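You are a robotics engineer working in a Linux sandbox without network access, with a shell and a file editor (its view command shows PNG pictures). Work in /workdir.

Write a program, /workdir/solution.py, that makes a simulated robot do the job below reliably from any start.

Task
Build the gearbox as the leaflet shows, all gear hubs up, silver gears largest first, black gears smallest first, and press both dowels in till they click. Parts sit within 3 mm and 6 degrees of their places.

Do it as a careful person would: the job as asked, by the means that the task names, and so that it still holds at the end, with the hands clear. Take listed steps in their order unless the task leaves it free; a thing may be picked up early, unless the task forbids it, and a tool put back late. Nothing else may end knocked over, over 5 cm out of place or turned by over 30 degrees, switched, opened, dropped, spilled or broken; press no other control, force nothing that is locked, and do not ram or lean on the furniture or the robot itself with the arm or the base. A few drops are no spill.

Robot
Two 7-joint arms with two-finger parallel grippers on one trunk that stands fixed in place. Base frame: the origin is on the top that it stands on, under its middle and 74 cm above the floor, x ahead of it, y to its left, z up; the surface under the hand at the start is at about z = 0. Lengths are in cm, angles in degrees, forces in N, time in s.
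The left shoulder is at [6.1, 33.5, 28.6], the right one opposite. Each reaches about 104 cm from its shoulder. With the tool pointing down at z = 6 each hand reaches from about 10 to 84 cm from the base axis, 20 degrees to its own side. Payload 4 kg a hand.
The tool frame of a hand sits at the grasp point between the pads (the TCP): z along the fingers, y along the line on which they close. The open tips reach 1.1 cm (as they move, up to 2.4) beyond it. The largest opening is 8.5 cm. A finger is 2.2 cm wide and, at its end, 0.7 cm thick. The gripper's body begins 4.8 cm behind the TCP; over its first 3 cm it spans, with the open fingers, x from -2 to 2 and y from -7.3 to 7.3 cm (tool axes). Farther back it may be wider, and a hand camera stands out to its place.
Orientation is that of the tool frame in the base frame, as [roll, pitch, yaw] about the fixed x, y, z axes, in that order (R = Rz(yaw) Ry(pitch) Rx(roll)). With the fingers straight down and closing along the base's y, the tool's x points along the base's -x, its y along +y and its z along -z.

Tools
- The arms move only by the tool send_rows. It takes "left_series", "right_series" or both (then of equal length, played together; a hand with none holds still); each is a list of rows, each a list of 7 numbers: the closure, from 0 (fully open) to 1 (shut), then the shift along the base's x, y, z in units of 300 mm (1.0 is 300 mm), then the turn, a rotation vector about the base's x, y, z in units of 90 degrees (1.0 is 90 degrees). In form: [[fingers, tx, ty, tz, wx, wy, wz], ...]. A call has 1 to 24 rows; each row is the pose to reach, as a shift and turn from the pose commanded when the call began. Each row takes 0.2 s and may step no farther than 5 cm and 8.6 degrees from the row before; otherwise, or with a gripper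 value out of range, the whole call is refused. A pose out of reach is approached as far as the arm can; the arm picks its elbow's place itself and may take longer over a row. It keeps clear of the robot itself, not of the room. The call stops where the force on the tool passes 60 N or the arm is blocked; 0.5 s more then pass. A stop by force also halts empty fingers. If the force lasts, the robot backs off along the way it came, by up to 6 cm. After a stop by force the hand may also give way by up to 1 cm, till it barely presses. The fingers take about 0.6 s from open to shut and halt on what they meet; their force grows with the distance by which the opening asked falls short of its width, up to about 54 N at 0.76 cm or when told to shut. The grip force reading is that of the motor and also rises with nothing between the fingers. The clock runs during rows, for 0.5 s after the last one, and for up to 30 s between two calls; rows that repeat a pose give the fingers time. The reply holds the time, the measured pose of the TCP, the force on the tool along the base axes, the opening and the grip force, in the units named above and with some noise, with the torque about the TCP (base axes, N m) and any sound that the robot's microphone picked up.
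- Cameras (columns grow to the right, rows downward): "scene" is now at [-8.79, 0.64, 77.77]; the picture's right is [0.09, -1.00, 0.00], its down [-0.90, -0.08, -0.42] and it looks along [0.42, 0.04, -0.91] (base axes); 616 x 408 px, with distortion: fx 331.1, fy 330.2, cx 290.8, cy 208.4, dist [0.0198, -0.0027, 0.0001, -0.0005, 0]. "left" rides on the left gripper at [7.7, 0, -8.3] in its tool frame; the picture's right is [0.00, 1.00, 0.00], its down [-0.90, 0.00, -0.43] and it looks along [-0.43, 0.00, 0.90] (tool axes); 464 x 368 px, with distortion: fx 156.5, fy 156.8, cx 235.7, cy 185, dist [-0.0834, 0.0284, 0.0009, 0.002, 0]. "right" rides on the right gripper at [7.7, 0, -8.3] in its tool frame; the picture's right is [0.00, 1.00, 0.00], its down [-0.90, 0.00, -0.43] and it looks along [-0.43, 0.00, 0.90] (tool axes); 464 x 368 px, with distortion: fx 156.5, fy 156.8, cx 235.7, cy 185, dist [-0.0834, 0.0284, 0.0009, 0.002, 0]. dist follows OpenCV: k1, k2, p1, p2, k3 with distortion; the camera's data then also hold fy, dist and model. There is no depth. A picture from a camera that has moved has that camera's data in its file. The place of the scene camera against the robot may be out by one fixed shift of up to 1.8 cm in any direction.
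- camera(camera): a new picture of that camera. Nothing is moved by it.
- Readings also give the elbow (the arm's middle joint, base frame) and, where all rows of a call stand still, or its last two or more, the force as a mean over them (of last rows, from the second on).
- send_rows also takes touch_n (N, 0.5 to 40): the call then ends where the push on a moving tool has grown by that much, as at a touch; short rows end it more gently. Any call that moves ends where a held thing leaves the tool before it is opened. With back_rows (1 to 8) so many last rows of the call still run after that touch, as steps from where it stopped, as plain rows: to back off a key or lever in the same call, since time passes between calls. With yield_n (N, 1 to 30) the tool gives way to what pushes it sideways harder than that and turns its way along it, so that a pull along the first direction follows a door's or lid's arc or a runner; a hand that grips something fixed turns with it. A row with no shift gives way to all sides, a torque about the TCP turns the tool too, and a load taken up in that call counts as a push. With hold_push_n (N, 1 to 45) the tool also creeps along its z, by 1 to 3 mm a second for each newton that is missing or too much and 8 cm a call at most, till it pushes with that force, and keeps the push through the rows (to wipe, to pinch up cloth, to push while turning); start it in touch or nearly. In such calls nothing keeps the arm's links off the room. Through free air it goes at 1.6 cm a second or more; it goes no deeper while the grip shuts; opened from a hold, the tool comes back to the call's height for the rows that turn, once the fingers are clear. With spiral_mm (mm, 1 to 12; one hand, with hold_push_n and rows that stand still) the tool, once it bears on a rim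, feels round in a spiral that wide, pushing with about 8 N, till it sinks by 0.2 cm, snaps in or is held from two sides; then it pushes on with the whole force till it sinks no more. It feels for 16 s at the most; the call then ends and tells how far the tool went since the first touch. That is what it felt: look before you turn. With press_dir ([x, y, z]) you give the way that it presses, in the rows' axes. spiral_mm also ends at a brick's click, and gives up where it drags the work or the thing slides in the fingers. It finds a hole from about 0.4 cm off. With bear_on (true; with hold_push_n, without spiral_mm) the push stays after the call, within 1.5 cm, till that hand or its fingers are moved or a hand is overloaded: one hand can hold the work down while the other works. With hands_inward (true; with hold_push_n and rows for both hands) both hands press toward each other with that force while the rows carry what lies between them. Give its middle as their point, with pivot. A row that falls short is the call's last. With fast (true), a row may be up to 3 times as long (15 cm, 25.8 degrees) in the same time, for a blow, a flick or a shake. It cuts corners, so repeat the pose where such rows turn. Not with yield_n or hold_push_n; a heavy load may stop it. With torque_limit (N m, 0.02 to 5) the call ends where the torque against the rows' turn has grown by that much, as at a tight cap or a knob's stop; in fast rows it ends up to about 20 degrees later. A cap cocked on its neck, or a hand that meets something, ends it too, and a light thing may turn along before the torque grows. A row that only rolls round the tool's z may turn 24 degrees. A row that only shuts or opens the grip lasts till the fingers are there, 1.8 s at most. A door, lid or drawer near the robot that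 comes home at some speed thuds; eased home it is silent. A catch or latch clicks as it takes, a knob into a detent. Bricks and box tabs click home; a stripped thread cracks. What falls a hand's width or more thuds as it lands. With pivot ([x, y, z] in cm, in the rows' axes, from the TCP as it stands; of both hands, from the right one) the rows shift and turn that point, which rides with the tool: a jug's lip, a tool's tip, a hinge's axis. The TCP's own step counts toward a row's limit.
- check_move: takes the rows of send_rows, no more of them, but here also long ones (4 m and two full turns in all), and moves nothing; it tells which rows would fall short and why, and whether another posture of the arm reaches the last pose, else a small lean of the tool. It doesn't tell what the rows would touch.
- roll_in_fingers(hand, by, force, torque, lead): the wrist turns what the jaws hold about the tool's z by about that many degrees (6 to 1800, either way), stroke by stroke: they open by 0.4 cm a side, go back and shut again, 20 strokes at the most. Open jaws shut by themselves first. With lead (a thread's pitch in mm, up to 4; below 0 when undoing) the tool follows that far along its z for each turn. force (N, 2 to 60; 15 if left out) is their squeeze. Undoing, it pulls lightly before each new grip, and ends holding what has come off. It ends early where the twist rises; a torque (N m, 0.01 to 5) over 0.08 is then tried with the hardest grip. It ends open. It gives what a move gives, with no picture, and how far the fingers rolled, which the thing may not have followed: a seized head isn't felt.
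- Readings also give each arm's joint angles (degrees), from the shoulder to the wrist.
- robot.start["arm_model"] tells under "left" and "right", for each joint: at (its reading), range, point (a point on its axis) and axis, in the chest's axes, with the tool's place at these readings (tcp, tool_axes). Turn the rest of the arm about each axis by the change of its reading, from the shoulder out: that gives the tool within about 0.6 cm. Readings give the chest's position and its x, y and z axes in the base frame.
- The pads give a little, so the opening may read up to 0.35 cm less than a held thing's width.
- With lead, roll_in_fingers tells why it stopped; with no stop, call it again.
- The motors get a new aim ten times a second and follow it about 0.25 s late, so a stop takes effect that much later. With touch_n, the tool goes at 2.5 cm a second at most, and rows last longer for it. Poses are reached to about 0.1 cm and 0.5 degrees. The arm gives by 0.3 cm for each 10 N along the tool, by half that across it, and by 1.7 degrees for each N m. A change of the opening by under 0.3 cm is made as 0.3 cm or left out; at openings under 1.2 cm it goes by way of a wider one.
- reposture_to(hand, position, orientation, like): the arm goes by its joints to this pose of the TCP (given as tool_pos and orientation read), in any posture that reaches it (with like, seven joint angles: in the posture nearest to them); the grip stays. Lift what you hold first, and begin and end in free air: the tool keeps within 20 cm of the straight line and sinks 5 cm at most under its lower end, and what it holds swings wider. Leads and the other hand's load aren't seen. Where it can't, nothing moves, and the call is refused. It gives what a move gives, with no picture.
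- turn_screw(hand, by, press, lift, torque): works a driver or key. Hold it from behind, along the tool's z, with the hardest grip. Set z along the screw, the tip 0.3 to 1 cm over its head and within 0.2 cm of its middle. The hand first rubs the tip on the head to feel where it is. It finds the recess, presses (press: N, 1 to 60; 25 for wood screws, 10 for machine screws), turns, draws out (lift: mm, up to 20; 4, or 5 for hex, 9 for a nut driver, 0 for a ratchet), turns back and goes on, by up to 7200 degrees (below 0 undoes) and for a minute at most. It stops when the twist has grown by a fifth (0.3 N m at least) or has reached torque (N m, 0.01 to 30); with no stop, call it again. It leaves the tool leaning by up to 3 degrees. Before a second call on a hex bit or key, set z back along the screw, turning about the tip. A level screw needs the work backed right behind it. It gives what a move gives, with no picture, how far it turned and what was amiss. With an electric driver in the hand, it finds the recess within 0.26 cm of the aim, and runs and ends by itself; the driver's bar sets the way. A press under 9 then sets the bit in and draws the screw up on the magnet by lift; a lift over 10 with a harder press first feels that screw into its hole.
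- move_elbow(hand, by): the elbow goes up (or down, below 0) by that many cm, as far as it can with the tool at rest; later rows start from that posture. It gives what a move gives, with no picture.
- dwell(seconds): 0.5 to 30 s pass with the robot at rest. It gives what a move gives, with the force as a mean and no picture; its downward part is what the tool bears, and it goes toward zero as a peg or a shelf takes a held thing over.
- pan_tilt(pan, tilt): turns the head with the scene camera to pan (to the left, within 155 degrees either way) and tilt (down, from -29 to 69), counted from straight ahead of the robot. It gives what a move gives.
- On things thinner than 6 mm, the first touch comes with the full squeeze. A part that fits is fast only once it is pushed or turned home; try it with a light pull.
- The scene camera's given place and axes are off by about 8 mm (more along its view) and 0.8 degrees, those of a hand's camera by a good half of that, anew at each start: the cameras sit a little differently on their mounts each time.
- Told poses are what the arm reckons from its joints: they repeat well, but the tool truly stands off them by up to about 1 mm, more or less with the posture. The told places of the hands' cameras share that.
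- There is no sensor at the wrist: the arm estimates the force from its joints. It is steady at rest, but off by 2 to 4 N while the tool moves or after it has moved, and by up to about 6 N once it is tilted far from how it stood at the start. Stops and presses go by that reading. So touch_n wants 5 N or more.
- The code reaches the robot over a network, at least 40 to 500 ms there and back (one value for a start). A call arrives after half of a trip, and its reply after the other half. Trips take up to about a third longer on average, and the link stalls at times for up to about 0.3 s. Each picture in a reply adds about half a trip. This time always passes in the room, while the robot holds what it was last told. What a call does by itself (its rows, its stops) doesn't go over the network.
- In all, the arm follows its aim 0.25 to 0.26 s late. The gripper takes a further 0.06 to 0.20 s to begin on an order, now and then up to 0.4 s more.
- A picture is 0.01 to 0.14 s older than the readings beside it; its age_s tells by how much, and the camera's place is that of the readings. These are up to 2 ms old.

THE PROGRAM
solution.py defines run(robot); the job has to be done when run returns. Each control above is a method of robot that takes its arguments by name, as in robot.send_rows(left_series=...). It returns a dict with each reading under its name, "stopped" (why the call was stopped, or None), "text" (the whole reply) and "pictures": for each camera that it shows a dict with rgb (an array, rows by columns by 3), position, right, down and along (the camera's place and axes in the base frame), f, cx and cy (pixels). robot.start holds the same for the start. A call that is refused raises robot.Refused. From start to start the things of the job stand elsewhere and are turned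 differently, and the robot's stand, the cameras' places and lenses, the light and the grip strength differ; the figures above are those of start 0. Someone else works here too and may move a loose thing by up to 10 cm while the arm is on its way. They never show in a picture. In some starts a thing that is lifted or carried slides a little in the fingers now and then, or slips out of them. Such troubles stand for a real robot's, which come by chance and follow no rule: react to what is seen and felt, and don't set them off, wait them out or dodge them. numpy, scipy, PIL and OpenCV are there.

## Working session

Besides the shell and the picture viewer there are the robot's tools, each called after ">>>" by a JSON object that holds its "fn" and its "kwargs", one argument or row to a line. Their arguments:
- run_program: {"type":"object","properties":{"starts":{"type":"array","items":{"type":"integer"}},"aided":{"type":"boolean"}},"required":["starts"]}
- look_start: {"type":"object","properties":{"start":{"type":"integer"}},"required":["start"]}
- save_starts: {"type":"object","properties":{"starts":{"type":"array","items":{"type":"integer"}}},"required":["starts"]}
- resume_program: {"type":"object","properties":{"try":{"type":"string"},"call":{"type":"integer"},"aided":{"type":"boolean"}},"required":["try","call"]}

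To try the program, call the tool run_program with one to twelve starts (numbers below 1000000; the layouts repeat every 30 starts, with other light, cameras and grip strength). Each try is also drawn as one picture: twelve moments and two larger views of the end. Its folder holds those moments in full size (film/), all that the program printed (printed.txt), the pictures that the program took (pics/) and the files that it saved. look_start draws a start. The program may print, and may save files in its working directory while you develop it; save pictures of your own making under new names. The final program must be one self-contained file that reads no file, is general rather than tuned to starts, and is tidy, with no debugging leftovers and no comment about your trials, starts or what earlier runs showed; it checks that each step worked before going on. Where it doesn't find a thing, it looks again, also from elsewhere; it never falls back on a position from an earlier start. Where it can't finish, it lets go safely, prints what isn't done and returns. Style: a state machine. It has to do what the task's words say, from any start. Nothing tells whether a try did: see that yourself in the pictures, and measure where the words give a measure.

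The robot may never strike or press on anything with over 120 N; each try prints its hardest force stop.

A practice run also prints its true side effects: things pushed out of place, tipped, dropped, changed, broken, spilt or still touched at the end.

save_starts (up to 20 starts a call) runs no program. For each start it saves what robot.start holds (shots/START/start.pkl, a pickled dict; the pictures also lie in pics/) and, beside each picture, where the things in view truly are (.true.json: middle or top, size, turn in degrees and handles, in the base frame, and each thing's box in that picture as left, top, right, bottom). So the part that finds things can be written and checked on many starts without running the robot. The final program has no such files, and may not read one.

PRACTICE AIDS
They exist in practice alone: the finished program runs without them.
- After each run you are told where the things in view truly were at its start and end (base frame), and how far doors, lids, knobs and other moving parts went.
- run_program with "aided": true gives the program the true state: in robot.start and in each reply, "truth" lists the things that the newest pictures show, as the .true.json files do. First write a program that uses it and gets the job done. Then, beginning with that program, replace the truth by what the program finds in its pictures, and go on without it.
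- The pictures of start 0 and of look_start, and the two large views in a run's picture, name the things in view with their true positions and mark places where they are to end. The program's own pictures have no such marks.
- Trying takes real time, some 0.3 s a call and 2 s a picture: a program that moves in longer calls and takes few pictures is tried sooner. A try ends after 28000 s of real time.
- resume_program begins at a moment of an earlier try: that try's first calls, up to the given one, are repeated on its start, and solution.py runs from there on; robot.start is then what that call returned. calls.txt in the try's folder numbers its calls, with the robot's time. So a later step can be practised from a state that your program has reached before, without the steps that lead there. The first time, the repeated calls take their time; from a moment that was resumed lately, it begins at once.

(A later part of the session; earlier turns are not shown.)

View /workdir/v/a.png

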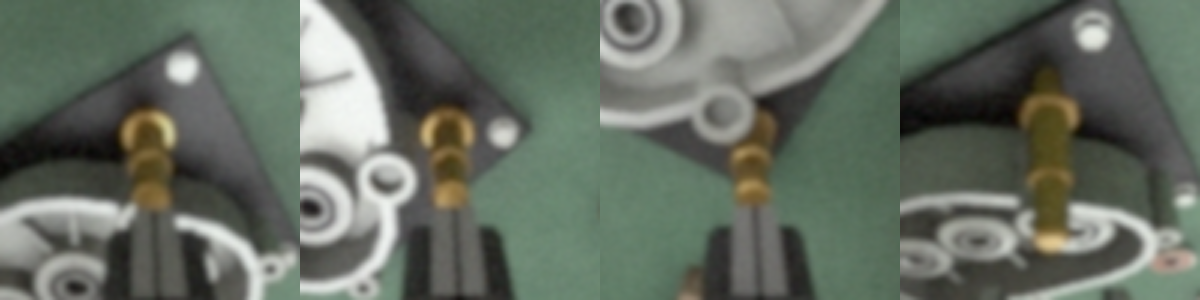

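```bash
cd /workdir && ls && wc -l src/*.py && cat build.sh && cat ed.py
```

```text
__pycache__
a.out
a.txt
b.out
b.txt
build.sh
cache
cam0.py
cases.pk
chaos.py
chaos2.py
chaos3.py
dev.py
dow.pk
e1.py
e2.py
e3.py
e4.py
e5.py
e6.py
e7.py
ed.py
ex.py
fin.py
fk.py
fk2.py
fk3.py
fk4.py
fk5.py
fk6.py
fk7.py
h.py
h2.py
h3.py
h4.py
h5.py
h6.py
h7.py
ic.py
ic2.py
ic3.py
ic4.py
ic5.py
ic6.py
ic7.py
ic8.py
lib0.py
lib1.py
log.sh
m1.py
m10.py
m11.py
m12.py
m13.py
m14.py
m15.py
m2.py
m2a.txt
m2b.txt
m3.py
m4.py
m5.py
m6.py
m7.py
m8.py
m9.py
mv.sh
only_survey.py
pics
pp.py
q1.py
q2.py
q3.py
q4.py
q5.py
rec.py
runs
s1.py
setA
setAll
setB
shots
show_start.py
solution.py
src
src_ctx10
src_ctx3
src_ctx4
src_ctx6a
src_ctx7
src_ctx8
src_ctx9
start0
survey_t.py
t.py
t1.py
t2.py
t3.py
t4.py
t5.out
t5.py
t6.py
tab.py
tp.py
tp2.py
tp3.py
u1.py
u10.py
u11.py
u2.py
u3.py
u4.py
u5.py
u6.py
u7.py
u8.py
u9.py
unused.py
v
w1.py
w2.py
w3.py
w4.py
w5.py
w6.py
w7.py
w8.py
x1.py
x2.py
x3.py
x4.py
y1.py
y2.py
y3.py
y4.py
y5.py
y6.py
z1.py
z2.py
z3.py
   109 src/a_geo.py
   259 src/b_model.py
   237 src/c_view.py
   193 src/d_arm.py
   517 src/e_room.py
   251 src/f_plan.py
   552 src/g_job.py
  2118 total
#!/bin/bash
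cd /workdir; cat_src(){ for f in src/[a-g]_*.py; do python - "$f" <<'P'
import sys; print(open(sys.argv[1]).read().rstrip('\n')+'\n\n')
P
done; }
cat_src | python -c "import sys; print(sys.stdin.read().rstrip('\n'))" > solution.py
if [ "$1" != final ]; then cat "$@" rec.py >> solution.py; fi
python -m py_compile solution.py && wc -l solution.py
def sub(f,a,b):
    f='/workdir/src/'+{x[0]:x for x in('a_geo','b_model','c_view','d_arm','e_room','f_plan','g_job')}[f]+'.py'
    s=open(f).read(); assert s.count(a)==1,(f,a,s.count(a)); open(f,'w').write(s.replace(a,b))
```

```bash
cd /workdir && cat src/g_job.py
```

```text
# ---------------------------------------------------------------- the job

# Stations of the left hand as x, y, z, yaw and lean; the right hand's are their mirror images.
PARK = (30, 58, 32, 215, 0)
CASE_LOOKS = [(24, 2, 30, 180, 0), (30, 12, 32, 180, 0), (20, -8, 32, 160, 0)]
TOUR = [(11, 8, 22, 100, 20), (26, 2, 22, 180, 0), (44, 12, 22, 180, 0), (48, 40, 22, 115, 0), (22, 33, 22, 180, 25),
        (30, 52, 22, 215, 0), (10, 58, 22, 260, 25)]
MOST_TRIES = 10
# The costs of a match with close pictures under which a part may well be there, and no other place need be seen.
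LIKELY, CERTAIN = -0.25, -0.35
# How deep a part has gone in once it has found its way, and once it stays there by itself.
BITES = {"shaft": (0.4, 1.5), "gear": (0.4, 0.8), "ring": (0.4, 0.8), "bearing": (0.25, 0.35), "dowel": (0.05, 0.25)}
# The push that tight parts get when they seem to be home.
FIRM = {"bearing": 40, "dowel": 48}

State = Enum("State", "SET_UP SURVEY SEARCH CHOOSE ROLL PICK HAND_OVER SET_ASIDE INSERT PRESS RECOVER FINISH END")


class Job:
    """The state machine: each state is a method that returns the next state."""

    def __init__(self, robot):
        self.robot = robot
        self.arms = [Arm(robot, "left"), Arm(robot, "right")]
        self.arms[0].other, self.arms[1].other = self.arms[::-1]
        self.room = None
        self.first_views = []
        self.last_seen = []     # the loose parts as they were before the latest survey
        self.fitted = []
        self.kind = None        # the part in work,
        self.grip = None        # how it is or will be held,
        self.axes = None        # and the hand's axes for taking it
        self.roll_plan = None
        self.tries = Counter()
        self.slides = Counter()
        self.searches = Counter()   # how often each part has been sought in vain
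        self.presses = 0            # how often the part in work has been pressed without being found home
        self.bad_grips = []     # the arm, the part and the hand's axes; no arm where there was no grip to try
        self.bad_meetings = []
        self.distrusted = []    # parts that were not where a survey had them
        self.lost = set()       # kinds that have slipped out of the fingers since their seats were last felt

    def run(self):
        state = State.SET_UP
        while state is not State.END:
            try:
                state = getattr(self, state.name.lower())()
            except (Mishap, self.robot.Refused) as trouble:
                print(f"{state.name} {self.kind.name if self.kind else ''}: {trouble}")
                self.tries[self.kind] += 1
                if isinstance(trouble, Dropped):
                    self.lost.add(self.kind)
                state = State.END if state is State.FINISH else State.RECOVER
        undone = [f"{kind.name} ({kind.place})" for kind in KINDS if kind not in self.fitted]
        print("Not fitted: " + ", ".join(undone) if undone else "The gearbox is built.")

    # ---- moving about

    def obstacles(self, other_hand, avoiding=np.zeros((0, 3))):
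        return self.room.heights(also=np.r_[avoiding, placed(hand_points(WIDEST), other_hand)])

    def travel(self, arm, goal, avoiding=np.zeros((0, 3))):
        """Moves the hand, with what it holds, to a pose by a clear way; at need by way of its parking place."""
        points = self.grip.laden if arm.loaded else hand_points(round(arm.gap, 1))
        heights = self.obstacles(arm.other.pose, avoiding)
        for stops in ([arm.aim, goal], [arm.aim, arm.station(*PARK), goal]):
            legs = [route(arm, *ends, points, heights, arm.loaded)[1] for ends in zip(stops, stops[1:])]
            if all(legs):
                arm.raise_elbow()
                return arm.settle(sum(legs, []))
        raise Mishap(f"no clear way for the {arm.side} arm")

    def park(self, arm):
        if np.linalg.norm(arm.position - arm.station(*PARK)[0]) > 1:
            self.travel(arm, arm.station(*PARK))

    def look_from(self, arm, pose):
        arm.follow(arm.arc(arm.aim, pose), hold=3)
        return arm.look()

    def tour(self, arm, case):
        """Pictures from above all that stands on the arm's side of the table; the arm ends parked."""
        arm.rise_to(22)
        arm.grip(0)
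        arm.raise_elbow()
        poses = [arm.station(*station) for station in TOUR]
        poses[3:3] = [(case.to_base((x - MOUNT[0], 5 + 21 * arm.sign, 22)), facing(180)) for x in (-5, 9)]
        askew = rot_z((0, 35, -35)[self.searches[self.kind] % 3])
        poses = [(at, askew @ axes if arm.strain((at, askew @ axes)) < 0.9 else axes) for at, axes in poses]
        poses[1:1] = [(case.to_base((x - MOUNT[0], 2 + 5 * arm.sign, 20)), facing(180)) for x in (-4, 5)]
        views = [self.look_from(arm, pose) for pose in poses]
        arm.follow(arm.arc(arm.aim, arm.station(*PARK)))
        return views

    # ---- finding things

    def set_up(self):
        """Finds the case, and from its marks how each hand's camera truly sits."""
        for arm in self.arms:
            arm.shift(UP * (36 - arm.position[2]))
            arm.reposture(arm.station(*PARK))
        views = []
        for arm in self.arms:
            arm.grip(0)
            for station in CASE_LOOKS:
                high = [self.look_from(arm, arm.station(*station))]
                score, case = find_case(high[0])
                if score > 0.08:
                    break
            else:
                raise Mishap("the case is not in sight")
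            close = []
            for z, yaw in ((22, 180), (13, 195), (12, 90), (13, 20), (22, 90)):
                axes = facing(yaw * arm.sign)
                view = self.look_from(arm, (case.to_base((0, 3, z)) - 4 * axes[:, 0], axes))
                (high if z > 20 else close).append(view)
            around = self.tour(arm, case)
            case, correction, _ = calibrate(high, case, np.zeros(6))
            for _ in range(2):
                case, correction, miss = calibrate(high + close + around, case, correction)
            if miss > 0.5:
                raise Mishap(f"the {arm.side} camera's pictures of the case do not agree")
            arm.case, arm.correction = case, correction
            views += high + close + around
        self.first_views = views
        self.map_room(views)
        return State.SEARCH

    def survey(self):
        """Maps the table anew, with close pictures of the place from which the part in work has vanished."""
        arms = sorted(self.arms, key=lambda arm: -np.linalg.norm(arm.position - arm.station(*PARK)[0]))
        self.park(arms[1])
        views = [view for arm in arms for view in self.tour(arm, arm.case)]
        if self.distrusted and self.distrusted[-1].kind == self.kind:
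            views += self.look_around(self.distrusted[-1])
        self.map_room(views)
        return State.SEARCH

    def map_room(self, views):
        left, right = (arm.case for arm in self.arms)
        self.last_seen = self.room.loose if self.room else []
        self.room = Room(views, Frame((left.origin + right.origin) / 2, (left.yaw + right.yaw) / 2), self.fitted)
        self.room.find_parts([kind for kind in KINDS if kind not in self.fitted], self.distrusted)

    def search(self):
        """Goes to look closely at stray shafts, at a part that has given trouble, and wherever a missing one may be."""
        for part in [part for part in self.room.loose
                     if part.kind == self.kind or part.is_lying_shaft or part.kind.length > 8 and part.is_flat]:
            self.room.loose.remove(part)
            part, cost = self.examine(part)
            if cost < LIKELY:
                self.room.add(part)
        for kind in self.missing():
            if kind in self.due() or not self.searches[kind]:
                self.seek(kind)
        return State.CHOOSE

    def seek(self, kind):
        """Adds the likeliest candidate for a missing part to the room; failures, or a disc on edge, cast doubt."""
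        candidates = []
        for guess in self.guesses(kind):
            part, cost = self.examine(guess)
            doubt = 0.05 * len(self.failures_at(part)) + 0.12 * (not kind.is_rod) * (1 - part.axis[2] ** 2)
            if cost < (LIKELY if kind in self.due() else LIKELY - 2 * doubt):
                candidates.append((cost + doubt, part))
                if cost + doubt < CERTAIN:
                    break
        if candidates:
            self.room.add(min(candidates, key=cost_of)[1])
        else:
            self.searches[kind] += 1

    def missing(self):
        return [kind for kind in KINDS if kind not in self.fitted and not self.room.part(kind)]

    def guesses(self, kind):
        """Where a missing part may be."""
        for part in self.last_seen:
            unclaimed = all(np.linalg.norm(part.middle - other.middle) > 0.8 for other in self.room.loose)
            if part.kind.name == kind.name and unclaimed:
                yield replace(part, kind=kind)
        yield from Salvage(self.room, self.first_views).suspects(kind)
        yield from self.room.suspects(kind)

    def examine(self, guess):
        """A part as close pictures show it, and how badly it matches them."""
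        scene = Salvage(self.room, self.first_views) if self.room.in_case(guess) else self.room
        return scene.examine(guess, self.look_around(guess))

    def look_around(self, part):
        """Close pictures of a part from up to three sides."""
        heights, others = self.room.heights(also=part.skin()), self.room.heights()
        options = {arm: [] for arm in self.arms}
        for arm in self.arms:
            for yaw in YAWS:
                pose = part.middle + UP * (3 + part.kind.radius + part.kind.length / 2), facing(yaw)
                pose = raised(pose, max(0.0, 1 - heights.headroom(placed(hand_points(0), pose), level=2)))
                eye = placed(MOUNT, pose)
                cost = arm.effort(pose) + 0.2 * pose[0][2] + 5 * others.hides(part.middle, eye)
                options[arm] += [(cost + arm.trespass(pose[0]), yaw, pose)] * bool(cost < math.inf)
        arm = min(self.arms, key=lambda arm: sum(sorted([cost for cost, *_ in options[arm]] + [20] * 12)[:12]))
        chosen = {}
        for _, yaw, pose in sorted(options[arm], key=cost_of):
            if len(chosen) < 3 and all(abs(wrap(yaw - other)) > 70 for other in chosen):
                chosen[yaw] = pose
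        self.park(arm.other)
        arm.grip(0)
        views = []
        for pose in sorted(chosen.values(), key=lambda pose: arm.polar(pose)[3]):
            with suppress(Mishap):
                self.travel(arm, pose, avoiding=part.skin())
                views.append(arm.look())
        return views

    # ---- the states of one part

    def due(self):
        """What is left of the leaflet's first unfinished step."""
        return next((left for step in STEPS if (left := [kind for kind in step if kind not in self.fitted])), [])

    def after(self, grip, heights):
        """What has to follow once the part is held so, and the cost of that."""
        options = [(25 + 3 * self.tries[grip.held.kind] + 0.1 * max(abs(grip.resting_lean) - 40, 0), State.SET_ASIDE)]
        if grip.held.kind in self.due() and grip.sure:
            options.append((seating(grip, self.room.seat(grip.held.kind), heights)[0], State.INSERT))
            options += [(6.0, State.HAND_OVER)] * can_hand_over(grip)
        return min(options, key=cost_of)

    def failures_at(self, part):
        """The grips that have failed on such a part at about this place."""
        return [(arm, axes) for arm, tried, axes in self.bad_grips if part.is_like(tried, within=1.5)]

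    def best_grip(self, part, cramped):
        """The grip and the hand's axes for taking a part at the least cost, counting what follows; or None."""
        heights, later, options = self.room.heights(without=[part.kind]), {}, []
        for cost, grip, axes in (option for arm in self.arms for option in grips(arm, part, heights, cramped)):
            key = grip.arm, grip.endwise or round(grip.lean / 4), grip.width, can_hand_over(grip)
            if key not in later:
                later[key] = self.after(grip, heights)[0]
            failures = sum(arm is grip.arm and axes[:, 1] @ bad[:, 1] > 0.9 for arm, bad in self.failures_at(part))
            options.append((cost + later[key] + 5 * failures, grip, axes))
        heights = self.room.heights()
        for _, grip, axes in sorted(options, key=cost_of):
            if route(grip.arm, grip.arm.station(*PARK), grip.hover(part, axes), hand_points(grip.opening), heights)[1]:
                return grip, axes

    def best_roll(self, part):
        """The arm, pose and stroke for rolling a lying rod, or None."""
        heights = self.room.heights(without=[part.kind])
        rolls = part.kind.is_rod and abs(part.axis[2]) < 0.5
        ways = [way for arm in self.arms if rolls for way in rollings(arm, part, heights)]
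        cost, *plan = min(ways, key=cost_of, default=[math.inf])
        return plan if cost < math.inf else None

    def plan_for(self, part):
        """Plans how to take a part, or how to get it free first; gives the state that does so, or None."""
        plan = self.best_grip(part, cramped=False) or not self.failures_at(part) and self.best_grip(part, cramped=True)
        self.roll_plan = None if plan else self.best_roll(part)
        if self.roll_plan:
            return State.ROLL
        if plan := plan or self.best_grip(part, cramped=True):
            self.grip, self.axes = plan
            return State.PICK

    def may_be_home(self, kind):
        """Whether a part may have fallen onto its own seat: it has left the fingers and is not clearly elsewhere."""
        part, unseen = self.room.part(kind), any(other.name == kind.name for other in self.missing())
        return kind in self.lost and bool(unseen or self.failures_at(part)
                                          or apart(part.middle, self.room.seat(kind).foot) < 0.8)

    def check_seat(self, kind):
        """Gets ready to feel for a lost part on its seat."""
        self.kind = kind
        self.lost.remove(kind)
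        self.room.loose = [part for part in self.room.loose if part.kind != kind]
        for arm in self.arms:
            self.park(arm)
        return State.PRESS

    def choose(self):
        """Takes up a part that is due, or first whatever lies on it; at need the hand goes nearer to bulky things."""
        due = sorted(self.due(), key=lambda kind: kind != self.kind)
        if not due:
            return State.FINISH
        if kind := next(filter(self.may_be_home, due), None):
            return self.check_seat(kind)
        self.room.pair_off(due)
        parts = [self.room.uppermost(part) for part in map(self.room.part, due) if part]
        for _ in range(4):
            for part in parts:
                if state := self.plan_for(part):
                    self.kind = part.kind
                    return state
            self.room.pare_bulk()
        self.kind = due[0]
        self.tries[self.kind] += 1.5
        self.bad_grips += [(None, part, None) for part in parts]
        raise Mishap("no finger room at it" if self.room.part(self.kind) else "it is not in sight")

    def roll(self):
        """Rolls a rod that the fingers cannot get around into the open."""
        (arm, pose, stroke), part = self.roll_plan, self.room.part(self.kind)
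        self.tries[self.kind] += 0.5
        self.park(arm.other)
        arm.grip(0)
        self.travel(arm, raised(pose, 1.5))
        arm.feel_down(pose[0][2] - 0.8, touch=6)
        if abs(arm.position[2] - pose[0][2]) > 0.45:
            self.bad_grips.append((arm, part, pose[1]))
            raise Mishap("the fingertips do not bear on it")
        shares = np.linspace(-0.3, 1, 14).clip(0)
        arm.follow([(arm.aim[0] + share * stroke, pose[1]) for share in shares], hold_push_n=6)
        arm.aim = arm.position, pose[1]
        arm.rise_to(pose[0][2] + 1)
        self.room.loose[self.room.loose.index(part)] = part.moved(stroke / 2)
        return State.SURVEY

    def pick(self):
        grip, arm, part = self.grip, self.grip.arm, self.room.part(self.kind)
        self.bad_grips.append((arm, part, self.axes))
        self.park(arm.other)
        arm.grip(grip.opening)
        self.travel(arm, grip.hover(part, self.axes))
        seen = self.room.confirm(part, arm.look())
        if seen is None:
            self.distrusted.append(part)
            raise Mishap("it is not where it was seen")
        if self.kind.form == "gear" and grip.sure and self.hub_is_up(seen) != (seen.axis[2] > 0):
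            self.room.loose[self.room.loose.index(part)] = seen.flipped()
            self.bad_grips.pop()
            self.tries[self.kind] += 0.5
            return State.CHOOSE
        axes = rot_z(wrap(heading(seen.axis) - heading(part.axis)) * (abs(part.axis[2]) < 0.97)) @ self.axes
        arm.go(raised(grip.hover(seen, axes), -0.5))
        goal = grip.pose(seen, axes)[0]
        if arm.feel(goal - UP * grip.shallow, touch=8) and arm.position[2] > goal[2] + 0.15 * bool(grip.shallow):
            raise Mishap("the fingers met something on the way down")
        if grip.shallow:
            grip.held = seen.in_tool((at_height(goal, arm.position[2]), axes))
        self.take_hold(grip)
        self.bad_grips.pop()
        self.room.loose.remove(part)
        return self.after(grip, self.room.heights())[1]

    def hub_is_up(self, gear):
        """Whether fingertips that straddle the middle of a gear on the table come down past a hub."""
        arm, gap, hover = self.grip.arm, 2.7, self.grip.arm.aim
        lowest = np.array([-1.1 * np.sign(round(self.axes[2, 0], 1)), 0, tip_reach(gap)])
        over = at_height(gear.middle, 2.4) - self.axes @ lowest, self.axes
        arm.grip(gap)
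        arm.go(over)
        arm.feel_down(over[0][2] - 2, touch=7)
        height = placed(lowest, arm.pose)[2]
        arm.follow([over, hover])
        arm.grip(self.grip.opening)
        if not 0.7 < height < 1.9:
            raise Mishap(f"its top is felt at {height:.2f} cm")
        return height < 1.3

    def take_hold(self, grip):
        """Shuts the fingers and checks by their opening that they have the part."""
        grip.arm.grip(0)
        gap = grip.arm.gap
        if abs(gap + 0.08 - grip.width) > 0.33 + 0.3 * grip.endwise + 0.12 * grip.width * (not grip.sure):
            grip.arm.grip(max(grip.opening, gap + 1))
            raise Mishap(f"the fingers closed to {gap:.2f} cm, not to {grip.width:.2f}")
        grip.arm.loaded = True

    def has_slid(self):
        """Whether the part sits elsewhere in the fingers than where it was taken; pictures may say so twice at most."""
        arm = self.grip.arm
        seen = self.slides[self.kind] < 2 and out_of_place(self.grip.part, arm.look())
        self.slides[self.kind] += seen
        return seen or arm.gap < self.grip.width - 0.5

    def has_ways(self, giving, taking, pose):
        """Whether both hands can come to a handover at these poses, and go on from there."""
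        giver, taker, offered = self.grip.arm, taking.arm, self.grip.held.in_base(giving).skin()
        return (route(giver, backed(giving, 6), giver.station(*PARK), hand_points(round(self.grip.opening + 0.8, 1)),
                      self.obstacles(raised(pose, 0.5)))[1]
                and route(taker, taker.aim, backed(pose, 10), hand_points(taking.opening),
                          self.obstacles(giving, offered))[1]
                and route(giver, giver.aim, giving, self.grip.laden, self.obstacles(taker.pose), loaded=True)[1]
                and self.resting_pose(taking, pose))

    def resting_pose(self, grip, start):
        """The best pose for putting the held part down that can be reached from the start, or None."""
        heights = self.obstacles(grip.arm.other.station(*PARK))
        seat, spots = self.room.seat(self.kind), self.room.free_spots(grip.arm)
        for pose in settings_down(grip, start[0], seat, spots, heights)[:40]:
            if route(grip.arm, start, raised(pose, 2), grip.laden, heights, loaded=True)[1]:
                return pose

    def hand_over(self):
        """Stands a lying rod on end, or turns a gear over, by passing it to the other hand."""
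        giver, taker, heights = self.grip.arm, self.grip.arm.other, self.room.heights()
        untried = [meeting for meeting in meetings(self.grip, taker, self.room.seat(self.kind), heights)
                   if all(apart(meeting[1][0], failed) > 6 for failed in self.bad_meetings)]
        for _, giving, taking, axes in untried[:300]:
            if self.has_ways(giving, taking, taking.pose(self.grip.held.in_base(giving), axes)):
                break
        else:
            return State.SET_ASIDE
        taker.grip(taking.opening)
        self.bad_meetings.append(giving[0])
        self.travel(giver, giving)
        if self.has_slid():
            return State.SET_ASIDE
        part = self.grip.part
        pose = taking.pose(part.moved(taker.case.to_base(giver.case.to_local(part.middle)) - part.middle), axes)
        self.travel(taker, backed(pose, 10), avoiding=part.skin())
        try:
            giver.go(giver.aim)
            taker.go(backed(pose, 2.5))
            if taker.feel(pose[0], touch=8):
                raise Mishap("the hands met")
            self.take_hold(taking)
        except Mishap:
            taker.go(backed(pose, 10))
            self.park(taker)
            raise
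        self.bad_meetings.pop()
        giver.grip(self.grip.opening + 0.8)
        self.grip = taking
        giver.go(backed(giving, 6.5))
        self.park(giver)
        return State.SET_ASIDE

    def set_aside(self):
        """Brings the part down on a free place. An upright shaft is gauged there; all else is let go and taken anew."""
        grip, arm, kind = self.grip, self.grip.arm, self.kind
        self.tries[kind] += 0.5
        self.park(arm.other)
        pose = self.resting_pose(grip, arm.aim)
        if pose is None:
            raise Mishap("there is no place to put it down")
        self.travel(arm, raised(pose, 2))
        touched = arm.feel_down(pose[0][2] - 1.5, touch=8)
        if touched and kind.form == "shaft" and grip.part.axis[2] > 0.9:
            grip.held, grip.sure = gauge(grip.part, arm.look()).in_tool(arm.pose), True
            if self.tries[kind] < MOST_TRIES and self.after(grip, self.room.heights())[1] is State.INSERT:
                return State.INSERT
            yaw = heading(-arm.axes[:, 0])
            arm.go(grip.pose(standing(kind, grip.part.foot), facing(yaw, grip.lean)), hold=3)
        self.room.loose.append(at_rest(grip.part))
        arm.grip(grip.opening)
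        arm.rise_to(grip.hover(grip.part, arm.axes)[0][2])
        return State.CHOOSE if self.tries[kind] < MOST_TRIES else State.FINISH

    def gate(self, above, heights):
        """The pose beside the case from which the held part is best brought in over its seat."""
        arm, laden, options = self.grip.arm, self.grip.laden, []
        for side in (-11.5, 11.5):
            beside = above[0] + rot_z(arm.case.yaw)[:, 0] * (side - PLACES[self.kind.place][0]), above[1]
            cost, way = route(arm, beside, above, laden, heights, loaded=True)
            if way:
                options.append((cost + route(arm, arm.aim, way[0], laden, heights, loaded=True)[0], way[0]))
        return min(options, key=cost_of, default=(0, above))[1]

    def insert(self):
        """Lowers the part onto its shaft or into its bore, and lets go once it has taken."""
        grip, arm, kind = self.grip, self.grip.arm, self.kind
        seat, heights = self.room.seat(kind, arm.case), self.room.heights()
        _, axes, short = seating(grip, seat, heights)
        seated = grip.pose(seat, axes)
        entering, home = raised(seated, kind.entry - kind.seated), seated[0][2] + (short or -0.5)
        self.travel(arm, self.gate(raised(entering, 1.4), heights))
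        if self.has_slid():
            return State.SET_ASIDE
        self.travel(arm, raised(entering, 1.4))

        def depth():
            return entering[0][2] - arm.position[2]

        bite, hold = BITES[kind.form]
        try:
            touched = arm.feel_down(home, touch=8)
            if -0.3 < depth() < bite:
                arm.feel_round()
            if depth() > bite and arm.position[2] > seated[0][2] + short + 0.2:
                touched = arm.feel_down(home, touch=22)
        except Dropped:
            return State.PRESS
        there = touched and abs(arm.position[2] - seated[0][2]) < 0.25
        if not there and (depth() < hold or kind.form == "shaft"):
            reached = depth()
            arm.rise_to(entering[0][2] + 1.4)
            raise Mishap(f"it goes in by {reached:.2f} cm only")
        if not there or kind.form in ("bearing", "dowel"):
            return State.PRESS
        arm.grip(grip.opening)
        arm.rise_to(entering[0][2] + 3)
        self.fitted.append(kind)
        return State.CHOOSE

    def press(self):
        """Lets go, pushes the part home with the fingertips, and feels that it is there."""
        arm, kind = self.grip.arm, self.kind
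        self.presses += 1
        gap = 0.0 if kind.is_rod else 1.6
        around = self.room.heights(without=[shaft for shaft in STEPS[0] if shaft.place == kind.place])
        home = pressing(arm, self.room.seat(kind, arm.case).at(kind.length), gap, around)
        rise = kind.entry - kind.seated
        arm.grip(self.grip.opening)
        arm.rise_to(max(home[0][2] + rise + 1.6, arm.position[2] + 2))
        arm.grip(gap)
        self.travel(arm, raised(home, rise + 1.5))

        def proud():
            return arm.position[2] - home[0][2]

        clicked = False
        if arm.feel_down(home[0][2] - 0.5, touch=8) and proud() < rise - 0.1:
            while not clicked and proud() > -0.4 and arm.force[2] < (FIRM.get(kind.form, -9) if proud() < 0.2 else 50):
                arm.shift(at_height(0.012 * arm.force, -0.35 if arm.force[2] < 20 else -0.18), hold=2)
                clicked = kind.form == "dowel" and "snap" in arm.text
        standing_out = proud()
        arm.rise_to(home[0][2] + rise + 1.5)
        if standing_out > 0.3 and self.presses < 3:
            raise Mishap(f"it is felt {standing_out:.2f} cm above its place")
        self.presses = 0
        if abs(standing_out) > 0.3:
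            raise Mishap("it is not on its seat")
        self.fitted.append(kind)
        return State.CHOOSE

    # ---- trouble and the end

    def recover(self):
        if 0 < self.presses < 4:
            return State.PRESS
        self.presses = 0
        if any(arm.loaded for arm in self.arms):
            return State.SET_ASIDE if self.tries[self.kind] < MOST_TRIES + 2 else State.FINISH
        if self.grip and self.grip.arm.gap < self.grip.opening - 0.3:
            self.grip.arm.grip(self.grip.opening)
        if self.tries[self.kind] >= MOST_TRIES:
            return State.FINISH
        return State.SURVEY if self.room else State.SET_UP

    def finish(self):
        for arm in self.arms if self.room else []:
            with suppress(Mishap):
                if arm.loaded:
                    arm.feel_down(0, touch=8)
                    arm.grip(self.grip.opening)
                self.park(arm)
        return State.END


def run(robot):
    Job(robot).run()
```

```bash
cd /workdir && cat src/a_geo.py src/b_model.py
```

```text
"""Builds the gearbox: shafts, gears, ratchet and bearings in the leaflet's order, then the two dowels.

Lengths are in cm, angles in degrees and forces in N; places are in the robot's base frame.
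"""
import math
from collections import Counter
from contextlib import suppress
from copy import copy
from dataclasses import dataclass, replace
from enum import Enum
from functools import lru_cache

import cv2
import numpy as np
from scipy.optimize import least_squares, linear_sum_assignment
from scipy.spatial.transform import Rotation

UP = np.array([0.0, 0.0, 1.0])


# ---------------------------------------------------------------- geometry

def rot_z(angle):
    c, s = math.cos(math.radians(angle)), math.sin(math.radians(angle))
    return np.array([[c, -s, 0], [s, c, 0], [0, 0, 1.0]])


def rot_y(angle):
    c, s = math.cos(math.radians(angle)), math.sin(math.radians(angle))
    return np.array([[c, 0, s], [0, 1.0, 0], [-s, 0, c]])


def rot_x(angle):
    c, s = math.cos(math.radians(angle)), math.sin(math.radians(angle))
    return np.array([[1.0, 0, 0], [0, c, -s], [0, s, c]])


def turn(vector):
    return Rotation.from_rotvec(vector, degrees=True).as_matrix()


def wrap(angle):
    return (angle + 180) % 360 - 180


def unit(vector):
    return vector / np.maximum(np.linalg.norm(vector, axis=-1, keepdims=True), 1e-9)


def heading(vector):
    return math.degrees(math.atan2(vector[1], vector[0]))


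def at_height(point, z):
    return np.array([point[0], point[1], z], float)


def apart(a, b):
    """Distance between two points as seen from above."""
    return math.hypot(a[0] - b[0], a[1] - b[1])


def facing(yaw, lean=0.0, roll=0.0):
    """Tool axes with the fingers down; a positive lean lowers the camera's side, and a roll raises one finger."""
    return rot_z(yaw) @ rot_x(roll) @ rot_y(180 - lean)


def raised(pose, by):
    return pose[0] + UP * by, pose[1]


def backed(pose, by):
    """The pose drawn back along its fingers."""
    return pose[0] - pose[1][:, 2] * by, pose[1]


def placed(points, pose):
    """Points given in the tool's axes, in the base frame."""
    return pose[0] + points @ pose[1].T


def circle(radius, z=0.0, count=24):
    a = np.linspace(0, 2 * np.pi, count, endpoint=False)
    return np.stack([radius * np.cos(a), radius * np.sin(a), np.full(count, z)], -1)


def lattice(*axes):
    """All combinations of the values on the axes, one to a row."""
    return np.stack(np.meshgrid(*axes, indexing="ij"), -1).reshape(-1, len(axes)).astype(float)


def cost_of(option):
    """Options are tuples that begin with their cost."""
    return option[0]


@dataclass
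class Frame:
    """A place on the table and a turn about the vertical."""
    origin: np.ndarray
    yaw: float

    def to_base(self, points):
        return self.origin + np.asarray(points, float) @ rot_z(self.yaw).T

    def to_local(self, points):
        return (np.asarray(points, float) - self.origin) @ rot_z(self.yaw)


# ---------------------------------------------------------------- the gearbox

# The case's frame has its origin under the layshaft's seat and its y toward the crank.
PLATE_Z, FLOOR_Z, CRANK_Z, SEAT_Z, RIM_Z, BOSS_Z = 0.85, 2.2, 3.8, 4.2, 5.2, 6.2
PLACES = {"kick": (-1.632, -4.46), "lay": (0.0, 0.0), "main": (0.0, 4.2),
          "near boss": (-5.083, 7.943), "far boss": (2.751, -5.288)}
CRANK = (0.402, 12.591)
LUGS = [(-5.931, 0.006), (-2.581, -8.491), (5.956, 1.769), (5.953, 8.123), (3.484, 17.16), (-4.046, 15.849)]
RIM = [(-5.3, 0), (-5.2, -4.5), (-4.7, -6.1), (-3.5, -7.4), (-1.1, -7.95), (0.5, -7.2), (4.7, -2.8), (5.3, -1.3),
       (5.35, 13), (4.9, 14.8), (3.4, 16.6), (0.3, 17.5), (-2.6, 16.4), (-4.1, 14.3), (-4.55, 12.5)]
PLATE = [(-6.95, -10.05), (6.85, -10.05), (6.85, 19.7), (-6.95, 19.7)]
BOLTS = [(x, y) for x in (-5.95, 5.95) for y in (-9.1, 18.8)]
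# Round marks on the case: the middle, a radius where it gets darker outward and one where it gets brighter.
MARKS = ([((*PLACES[name], SEAT_Z), 0.877, 1.244) for name in ("kick", "lay", "main")]
         + [((*CRANK, CRANK_Z), 1.64, 2.224)]
         + [((*PLACES[name], BOSS_Z), 1.04, 0.668) for name in ("near boss", "far boss")]
         + [((*lug, RIM_Z), 0.683, 0.301) for lug in LUGS])
RACK_SIZE = (21.0, 5.2, 2.6)


@dataclass(frozen=True)
class Kind:
    """A part as a stack of discs, each a radius and the height of its top, and where it belongs."""
    name: str
    form: str
    colour: str
    discs: tuple
    bore: float
    place: str
    seated: float

    @property
    def length(self):
        return self.discs[-1][1]

    @property
    def radius(self):
        return max(radius for radius, _ in self.discs)

    @property
    def is_rod(self):
        return self.form in ("shaft", "dowel")

    @property
    def is_even(self):
        """Whether its two ends are alike."""
        return len(self.discs) == 1

    @property
    def lying_slope(self):
        """The rise of its axis when it lies on its side; a shaft rests on its collar and its upper end."""
        radius, top = max(self.discs)
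        return math.degrees(math.atan2(self.discs[-1][0] - radius, self.length - top))

    @property
    def entry(self):
        """The height at which its lower end meets what takes it."""
        if self.is_rod:
            return SEAT_Z if self.form == "shaft" else BOSS_Z
        return next(shaft.seated + shaft.length for shaft in STEPS[0] if shaft.place == self.place)

    def radius_at(self, heights):
        radii, tops = zip(*self.discs)
        return np.append(radii, 0)[np.searchsorted(tops, heights)] * (np.asarray(heights) >= 0)


def shaft(name, colour, collar, shoulder, length, place):
    return Kind(name, "shaft", colour, ((0.58, 1.9), collar, (0.7, shoulder), (0.58, length)), 0, place, 2.33)


def gear(name, colour, diameter, place, seated):
    return Kind(name, "gear", colour, ((diameter / 2, 1.0), (1.125, 1.6)), 0.73, place, seated)


def bearing(place):
    return Kind("sealed bearing", "bearing", "orange", ((1.6, 1.0),), 0.62, place, 10.9)


def dowel(place):
    return Kind("hollow dowel", "dowel", "silver", ((0.6, 2.4),), 0.38, place, 5.2)


# The leaflet's steps 2 to 8; within a step the order is free.
STEPS = [
    [shaft("short kick spindle", "brass", (1.05, 2.15), 5.1, 7.5, "kick"),
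     shaft("silver layshaft", "silver", (1.05, 2.15), 8.57, 10.5, "lay"),
     shaft("black mainshaft", "black", (1.3, 3.75), 8.57, 11.9, "main")],
    [gear("kick pinion", "brass", 3.7, "kick", 4.5), gear("largest silver gear", "silver", 5.6, "lay", 4.5)],
    [Kind("kick ratchet", "ring", "black", ((1.4, 1.0),), 0.73, "kick", 6.1),
     gear("small black gear", "black", 3.3, "main", 6.1), gear("large silver gear", "silver", 4.9, "lay", 6.1)],
    [gear("medium black gear", "black", 4.0, "main", 7.7), gear("medium silver gear", "silver", 4.2, "lay", 7.7)],
    [gear("large black gear", "black", 4.7, "main", 9.3), gear("small silver gear", "silver", 3.5, "lay", 9.3)],
    [bearing("main"), bearing("lay")],
    [dowel("near boss"), dowel("far boss")],
]
KINDS = [kind for step in STEPS for kind in step]


@dataclass(eq=False)
class Part:
    """A part somewhere: the middle of its lower end, and its axis from there to the upper end."""
    kind: Kind
    foot: np.ndarray
    axis: np.ndarray

    def at(self, height):
        return self.foot + self.axis * height

    @property
    def middle(self):
        return self.at(self.kind.length / 2)

    @property
    def is_lying_shaft(self):
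        return self.kind.form == "shaft" and bool(abs(self.axis[2]) < 0.7)

    @property
    def is_flat(self):
        """Whether one of its ends rests squarely on the table."""
        return bool(abs(self.axis[2]) > 0.99 and self.middle[2] < self.kind.length / 2 + 0.25)

    @property
    def is_stray(self):
        """Whether it rests on or against something, so that its attitude cannot be told exactly."""
        return bool(0.15 < abs(self.axis[2]) < 0.99) if self.kind.is_rod else not self.is_flat

    def is_like(self, other, within):
        """Whether the other is the same sort of part at about the same place."""
        return self.kind.name == other.kind.name and apart(self.middle, other.middle) < within

    def moved(self, shift, rotation=np.eye(3)):
        """The part shifted, and turned about its middle."""
        axis = rotation @ self.axis
        return Part(self.kind, self.middle + shift - axis * self.kind.length / 2, axis)

    def flipped(self):
        return Part(self.kind, self.at(self.kind.length), -self.axis)

    def in_tool(self, pose):
        return Part(self.kind, (self.foot - pose[0]) @ pose[1], self.axis @ pose[1])

    def in_base(self, pose):
        return Part(self.kind, placed(self.foot, pose), pose[1] @ self.axis)

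    def across(self, toward):
        """Two unit vectors square to the axis, the first as near to the given direction as it can be."""
        toward = toward + np.array([1e-4, 2e-4, 0])
        first = unit(toward - self.axis * (toward @ self.axis))
        return first, np.cross(self.axis, first)

    def skin(self, spacing=0.3):
        """Points all over its outside."""
        frame, bottom, points = np.array([*self.across(UP), self.axis]), 0.0, []
        for radius, top in self.kind.discs:
            count = math.ceil(2 * math.pi * radius / spacing)
            heights = np.linspace(bottom, top, math.ceil((top - bottom) / spacing) + 1)
            points += [circle(radius, z, count) for z in heights]
            points += [circle(r, z, count) for r in np.arange(0, radius, spacing) for z in (bottom, top)]
            bottom = top
        return self.foot + np.concatenate(points) @ frame

    def hides(self, points, eye):
        """Which points it hides from the eye."""
        depths = np.r_[0.12:1:0.12, 1:self.kind.length + 2 * self.kind.radius:0.25]
        ray = points[..., None, :] + unit(eye - points)[..., None, :] * depths[:, None] - self.foot
        height = ray @ self.axis
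        off = np.linalg.norm(ray - height[..., None] * self.axis, axis=-1)
        return ((off < self.kind.radius_at(height) - 0.03) & (off >= self.kind.bore)).any(-1)

    def pattern(self, eye):
        """How the eye sees it, as lines of five points each: its edges, and lines across a lying rod's plain back."""
        near, aside = self.across(eye - self.middle)
        kind, edges, plain, bottom = self.kind, [], [], 0.0
        distance, spread = (eye - self.middle) @ near, np.linspace(-0.4, 0.4, 5)

        def on_skin(radius, angle, height):
            angle, height = (np.broadcast_to(value, 5)[:, None] for value in (angle, height))
            return self.foot + radius * (np.cos(angle) * near + np.sin(angle) * aside) + height * self.axis

        def ring(radius, height):
            count = 12 if radius > 1.2 else 8 if radius > 0.65 else 6
            return [on_skin(radius, (k + spread) * 2 * np.pi / count, height) for k in range(count)]

        for radius, top in kind.discs if kind.is_rod else kind.discs[:1]:
            edges += ring(radius, bottom) + ring(radius, top)
            if distance > 2 * radius and top - bottom > 0.8:
                count, graze = math.ceil((top - bottom) / 1.3), math.acos(radius / distance)
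                edges += [on_skin(radius, side * graze, bottom + (k + 0.5 + spread) * (top - bottom) / count)
                          for k in range(count) for side in (-1, 1)]
            if radius < 1 and abs(self.axis[2]) < 0.7 and distance > 0.7 * np.linalg.norm(eye - self.middle):
                plain += [on_skin(radius, math.atan2(aside[2], near[2]) / 2 + spread, height)
                          for height in np.arange(bottom + 0.5, top - 0.45, 0.35)]
            bottom = top
        upper_end = kind.length * ((eye - self.middle) @ self.axis > 0)
        for radius in (kind.bore,) * (kind.bore > 0) + (0.9, 1.3) * (kind.form == "bearing"):
            edges += ring(radius, upper_end)
        lines, is_edge = np.array(edges + plain), np.arange(len(edges + plain)) < len(edges)
        showing = ~self.hides(lines, eye).any(1)
        return lines[showing], is_edge[showing]


def standing(kind, point, up=1):
    """The part on end at a point of whatever bears it."""
    return Part(kind, np.array(point, float) + UP * kind.length * (up < 0), UP * up)


def lying(kind, middle, direction):
    """The part on its side on the table."""
    radius, top = max(kind.discs)
    axis = (rot_z(direction) @ rot_y(-kind.lying_slope))[:, 0]
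    middle = at_height(middle, radius + axis[2] * (kind.length / 2 - top))
    return Part(kind, middle - axis * kind.length / 2, axis)


def at_rest(part):
    """How a part that is let go so comes to lie on the table."""
    if part.kind.is_rod and abs(part.axis[2]) < 0.7:
        return lying(part.kind, part.middle, heading(part.axis))
    return standing(part.kind, at_height(part.middle, 0), np.sign(part.axis[2]))


# ---------------------------------------------------------------- the gripper's shape

WIDEST = 8.53
PALM = 4.8


def tip_reach(gap):
    """How far the fingertips stand beyond the grasp point."""
    return float(np.interp(gap, [0, 1.25, 2.93, 4.24, 5.52, 6.85, WIDEST], [2.45, 2.47, 2.40, 2.26, 2.03, 1.73, 1.12]))


def hand_prisms(gap):
    """Pads, links and palm in the tool's axes: each an anticlockwise outline in y and z, and its half width in x."""
    inner, tip = gap / 2, tip_reach(gap)
    pad = [(inner, tip), (inner, tip - 3.9), (inner + 1.3, tip - 3.9), (inner + 1.3, tip - 0.7), (inner + 0.7, tip)]
    link = [(inner + 0.1, tip - 3.9), (0.9, -8), (4, -10), (5.8 + gap * 0.18, -7.4), (inner + 2.9, tip - 4.3)]
    palm = [(-2, -PALM), (-4.3, -7), (-4.3, -10), (4.3, -10), (4.3, -7), (2, -PALM)]
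    fingers = [(np.array(pad), 1.1), (np.array(link), 1.9)]
    return fingers + [(outline[::-1] * (-1, 1), width) for outline, width in fingers] + [(np.array(palm), 2.0)]


@lru_cache(None)
def hand_points(gap):
    """Points on the outside of the gripper, its camera and the wrist, in the tool's axes."""
    points = []
    for corners, half_width in hand_prisms(gap):
        for a, b in zip(corners, np.roll(corners, -1, 0)):
            line = np.linspace(a, b, math.ceil(np.linalg.norm(b - a) / 0.7), endpoint=False)
            points += [np.c_[np.full(len(line), x), line] for x in np.linspace(-half_width, half_width, 5)]
    points += [circle(3.8, z, 24) for z in np.arange(-10, -20, -1.5)]
    points += [circle(4.7, z, 16) for z in range(-20, -36, -3)]
    points.append(lattice([6.2, 7, 7.9, 8.8, 9.6], [-1.5, -0.75, 0, 0.75, 1.5], [-8.1, -11.5]))
    points.append(lattice([4.2, 5.2], [-0.5, 0.5], [-10.3]))
    points.append(lattice([4, 6, 8.4], np.linspace(-4.6, 4.6, 9), [-13.2, -17.5]))
    points.append(lattice([-5.2], [-2, 0, 2], [-8.5, -12]))
    return np.concatenate(points)
```

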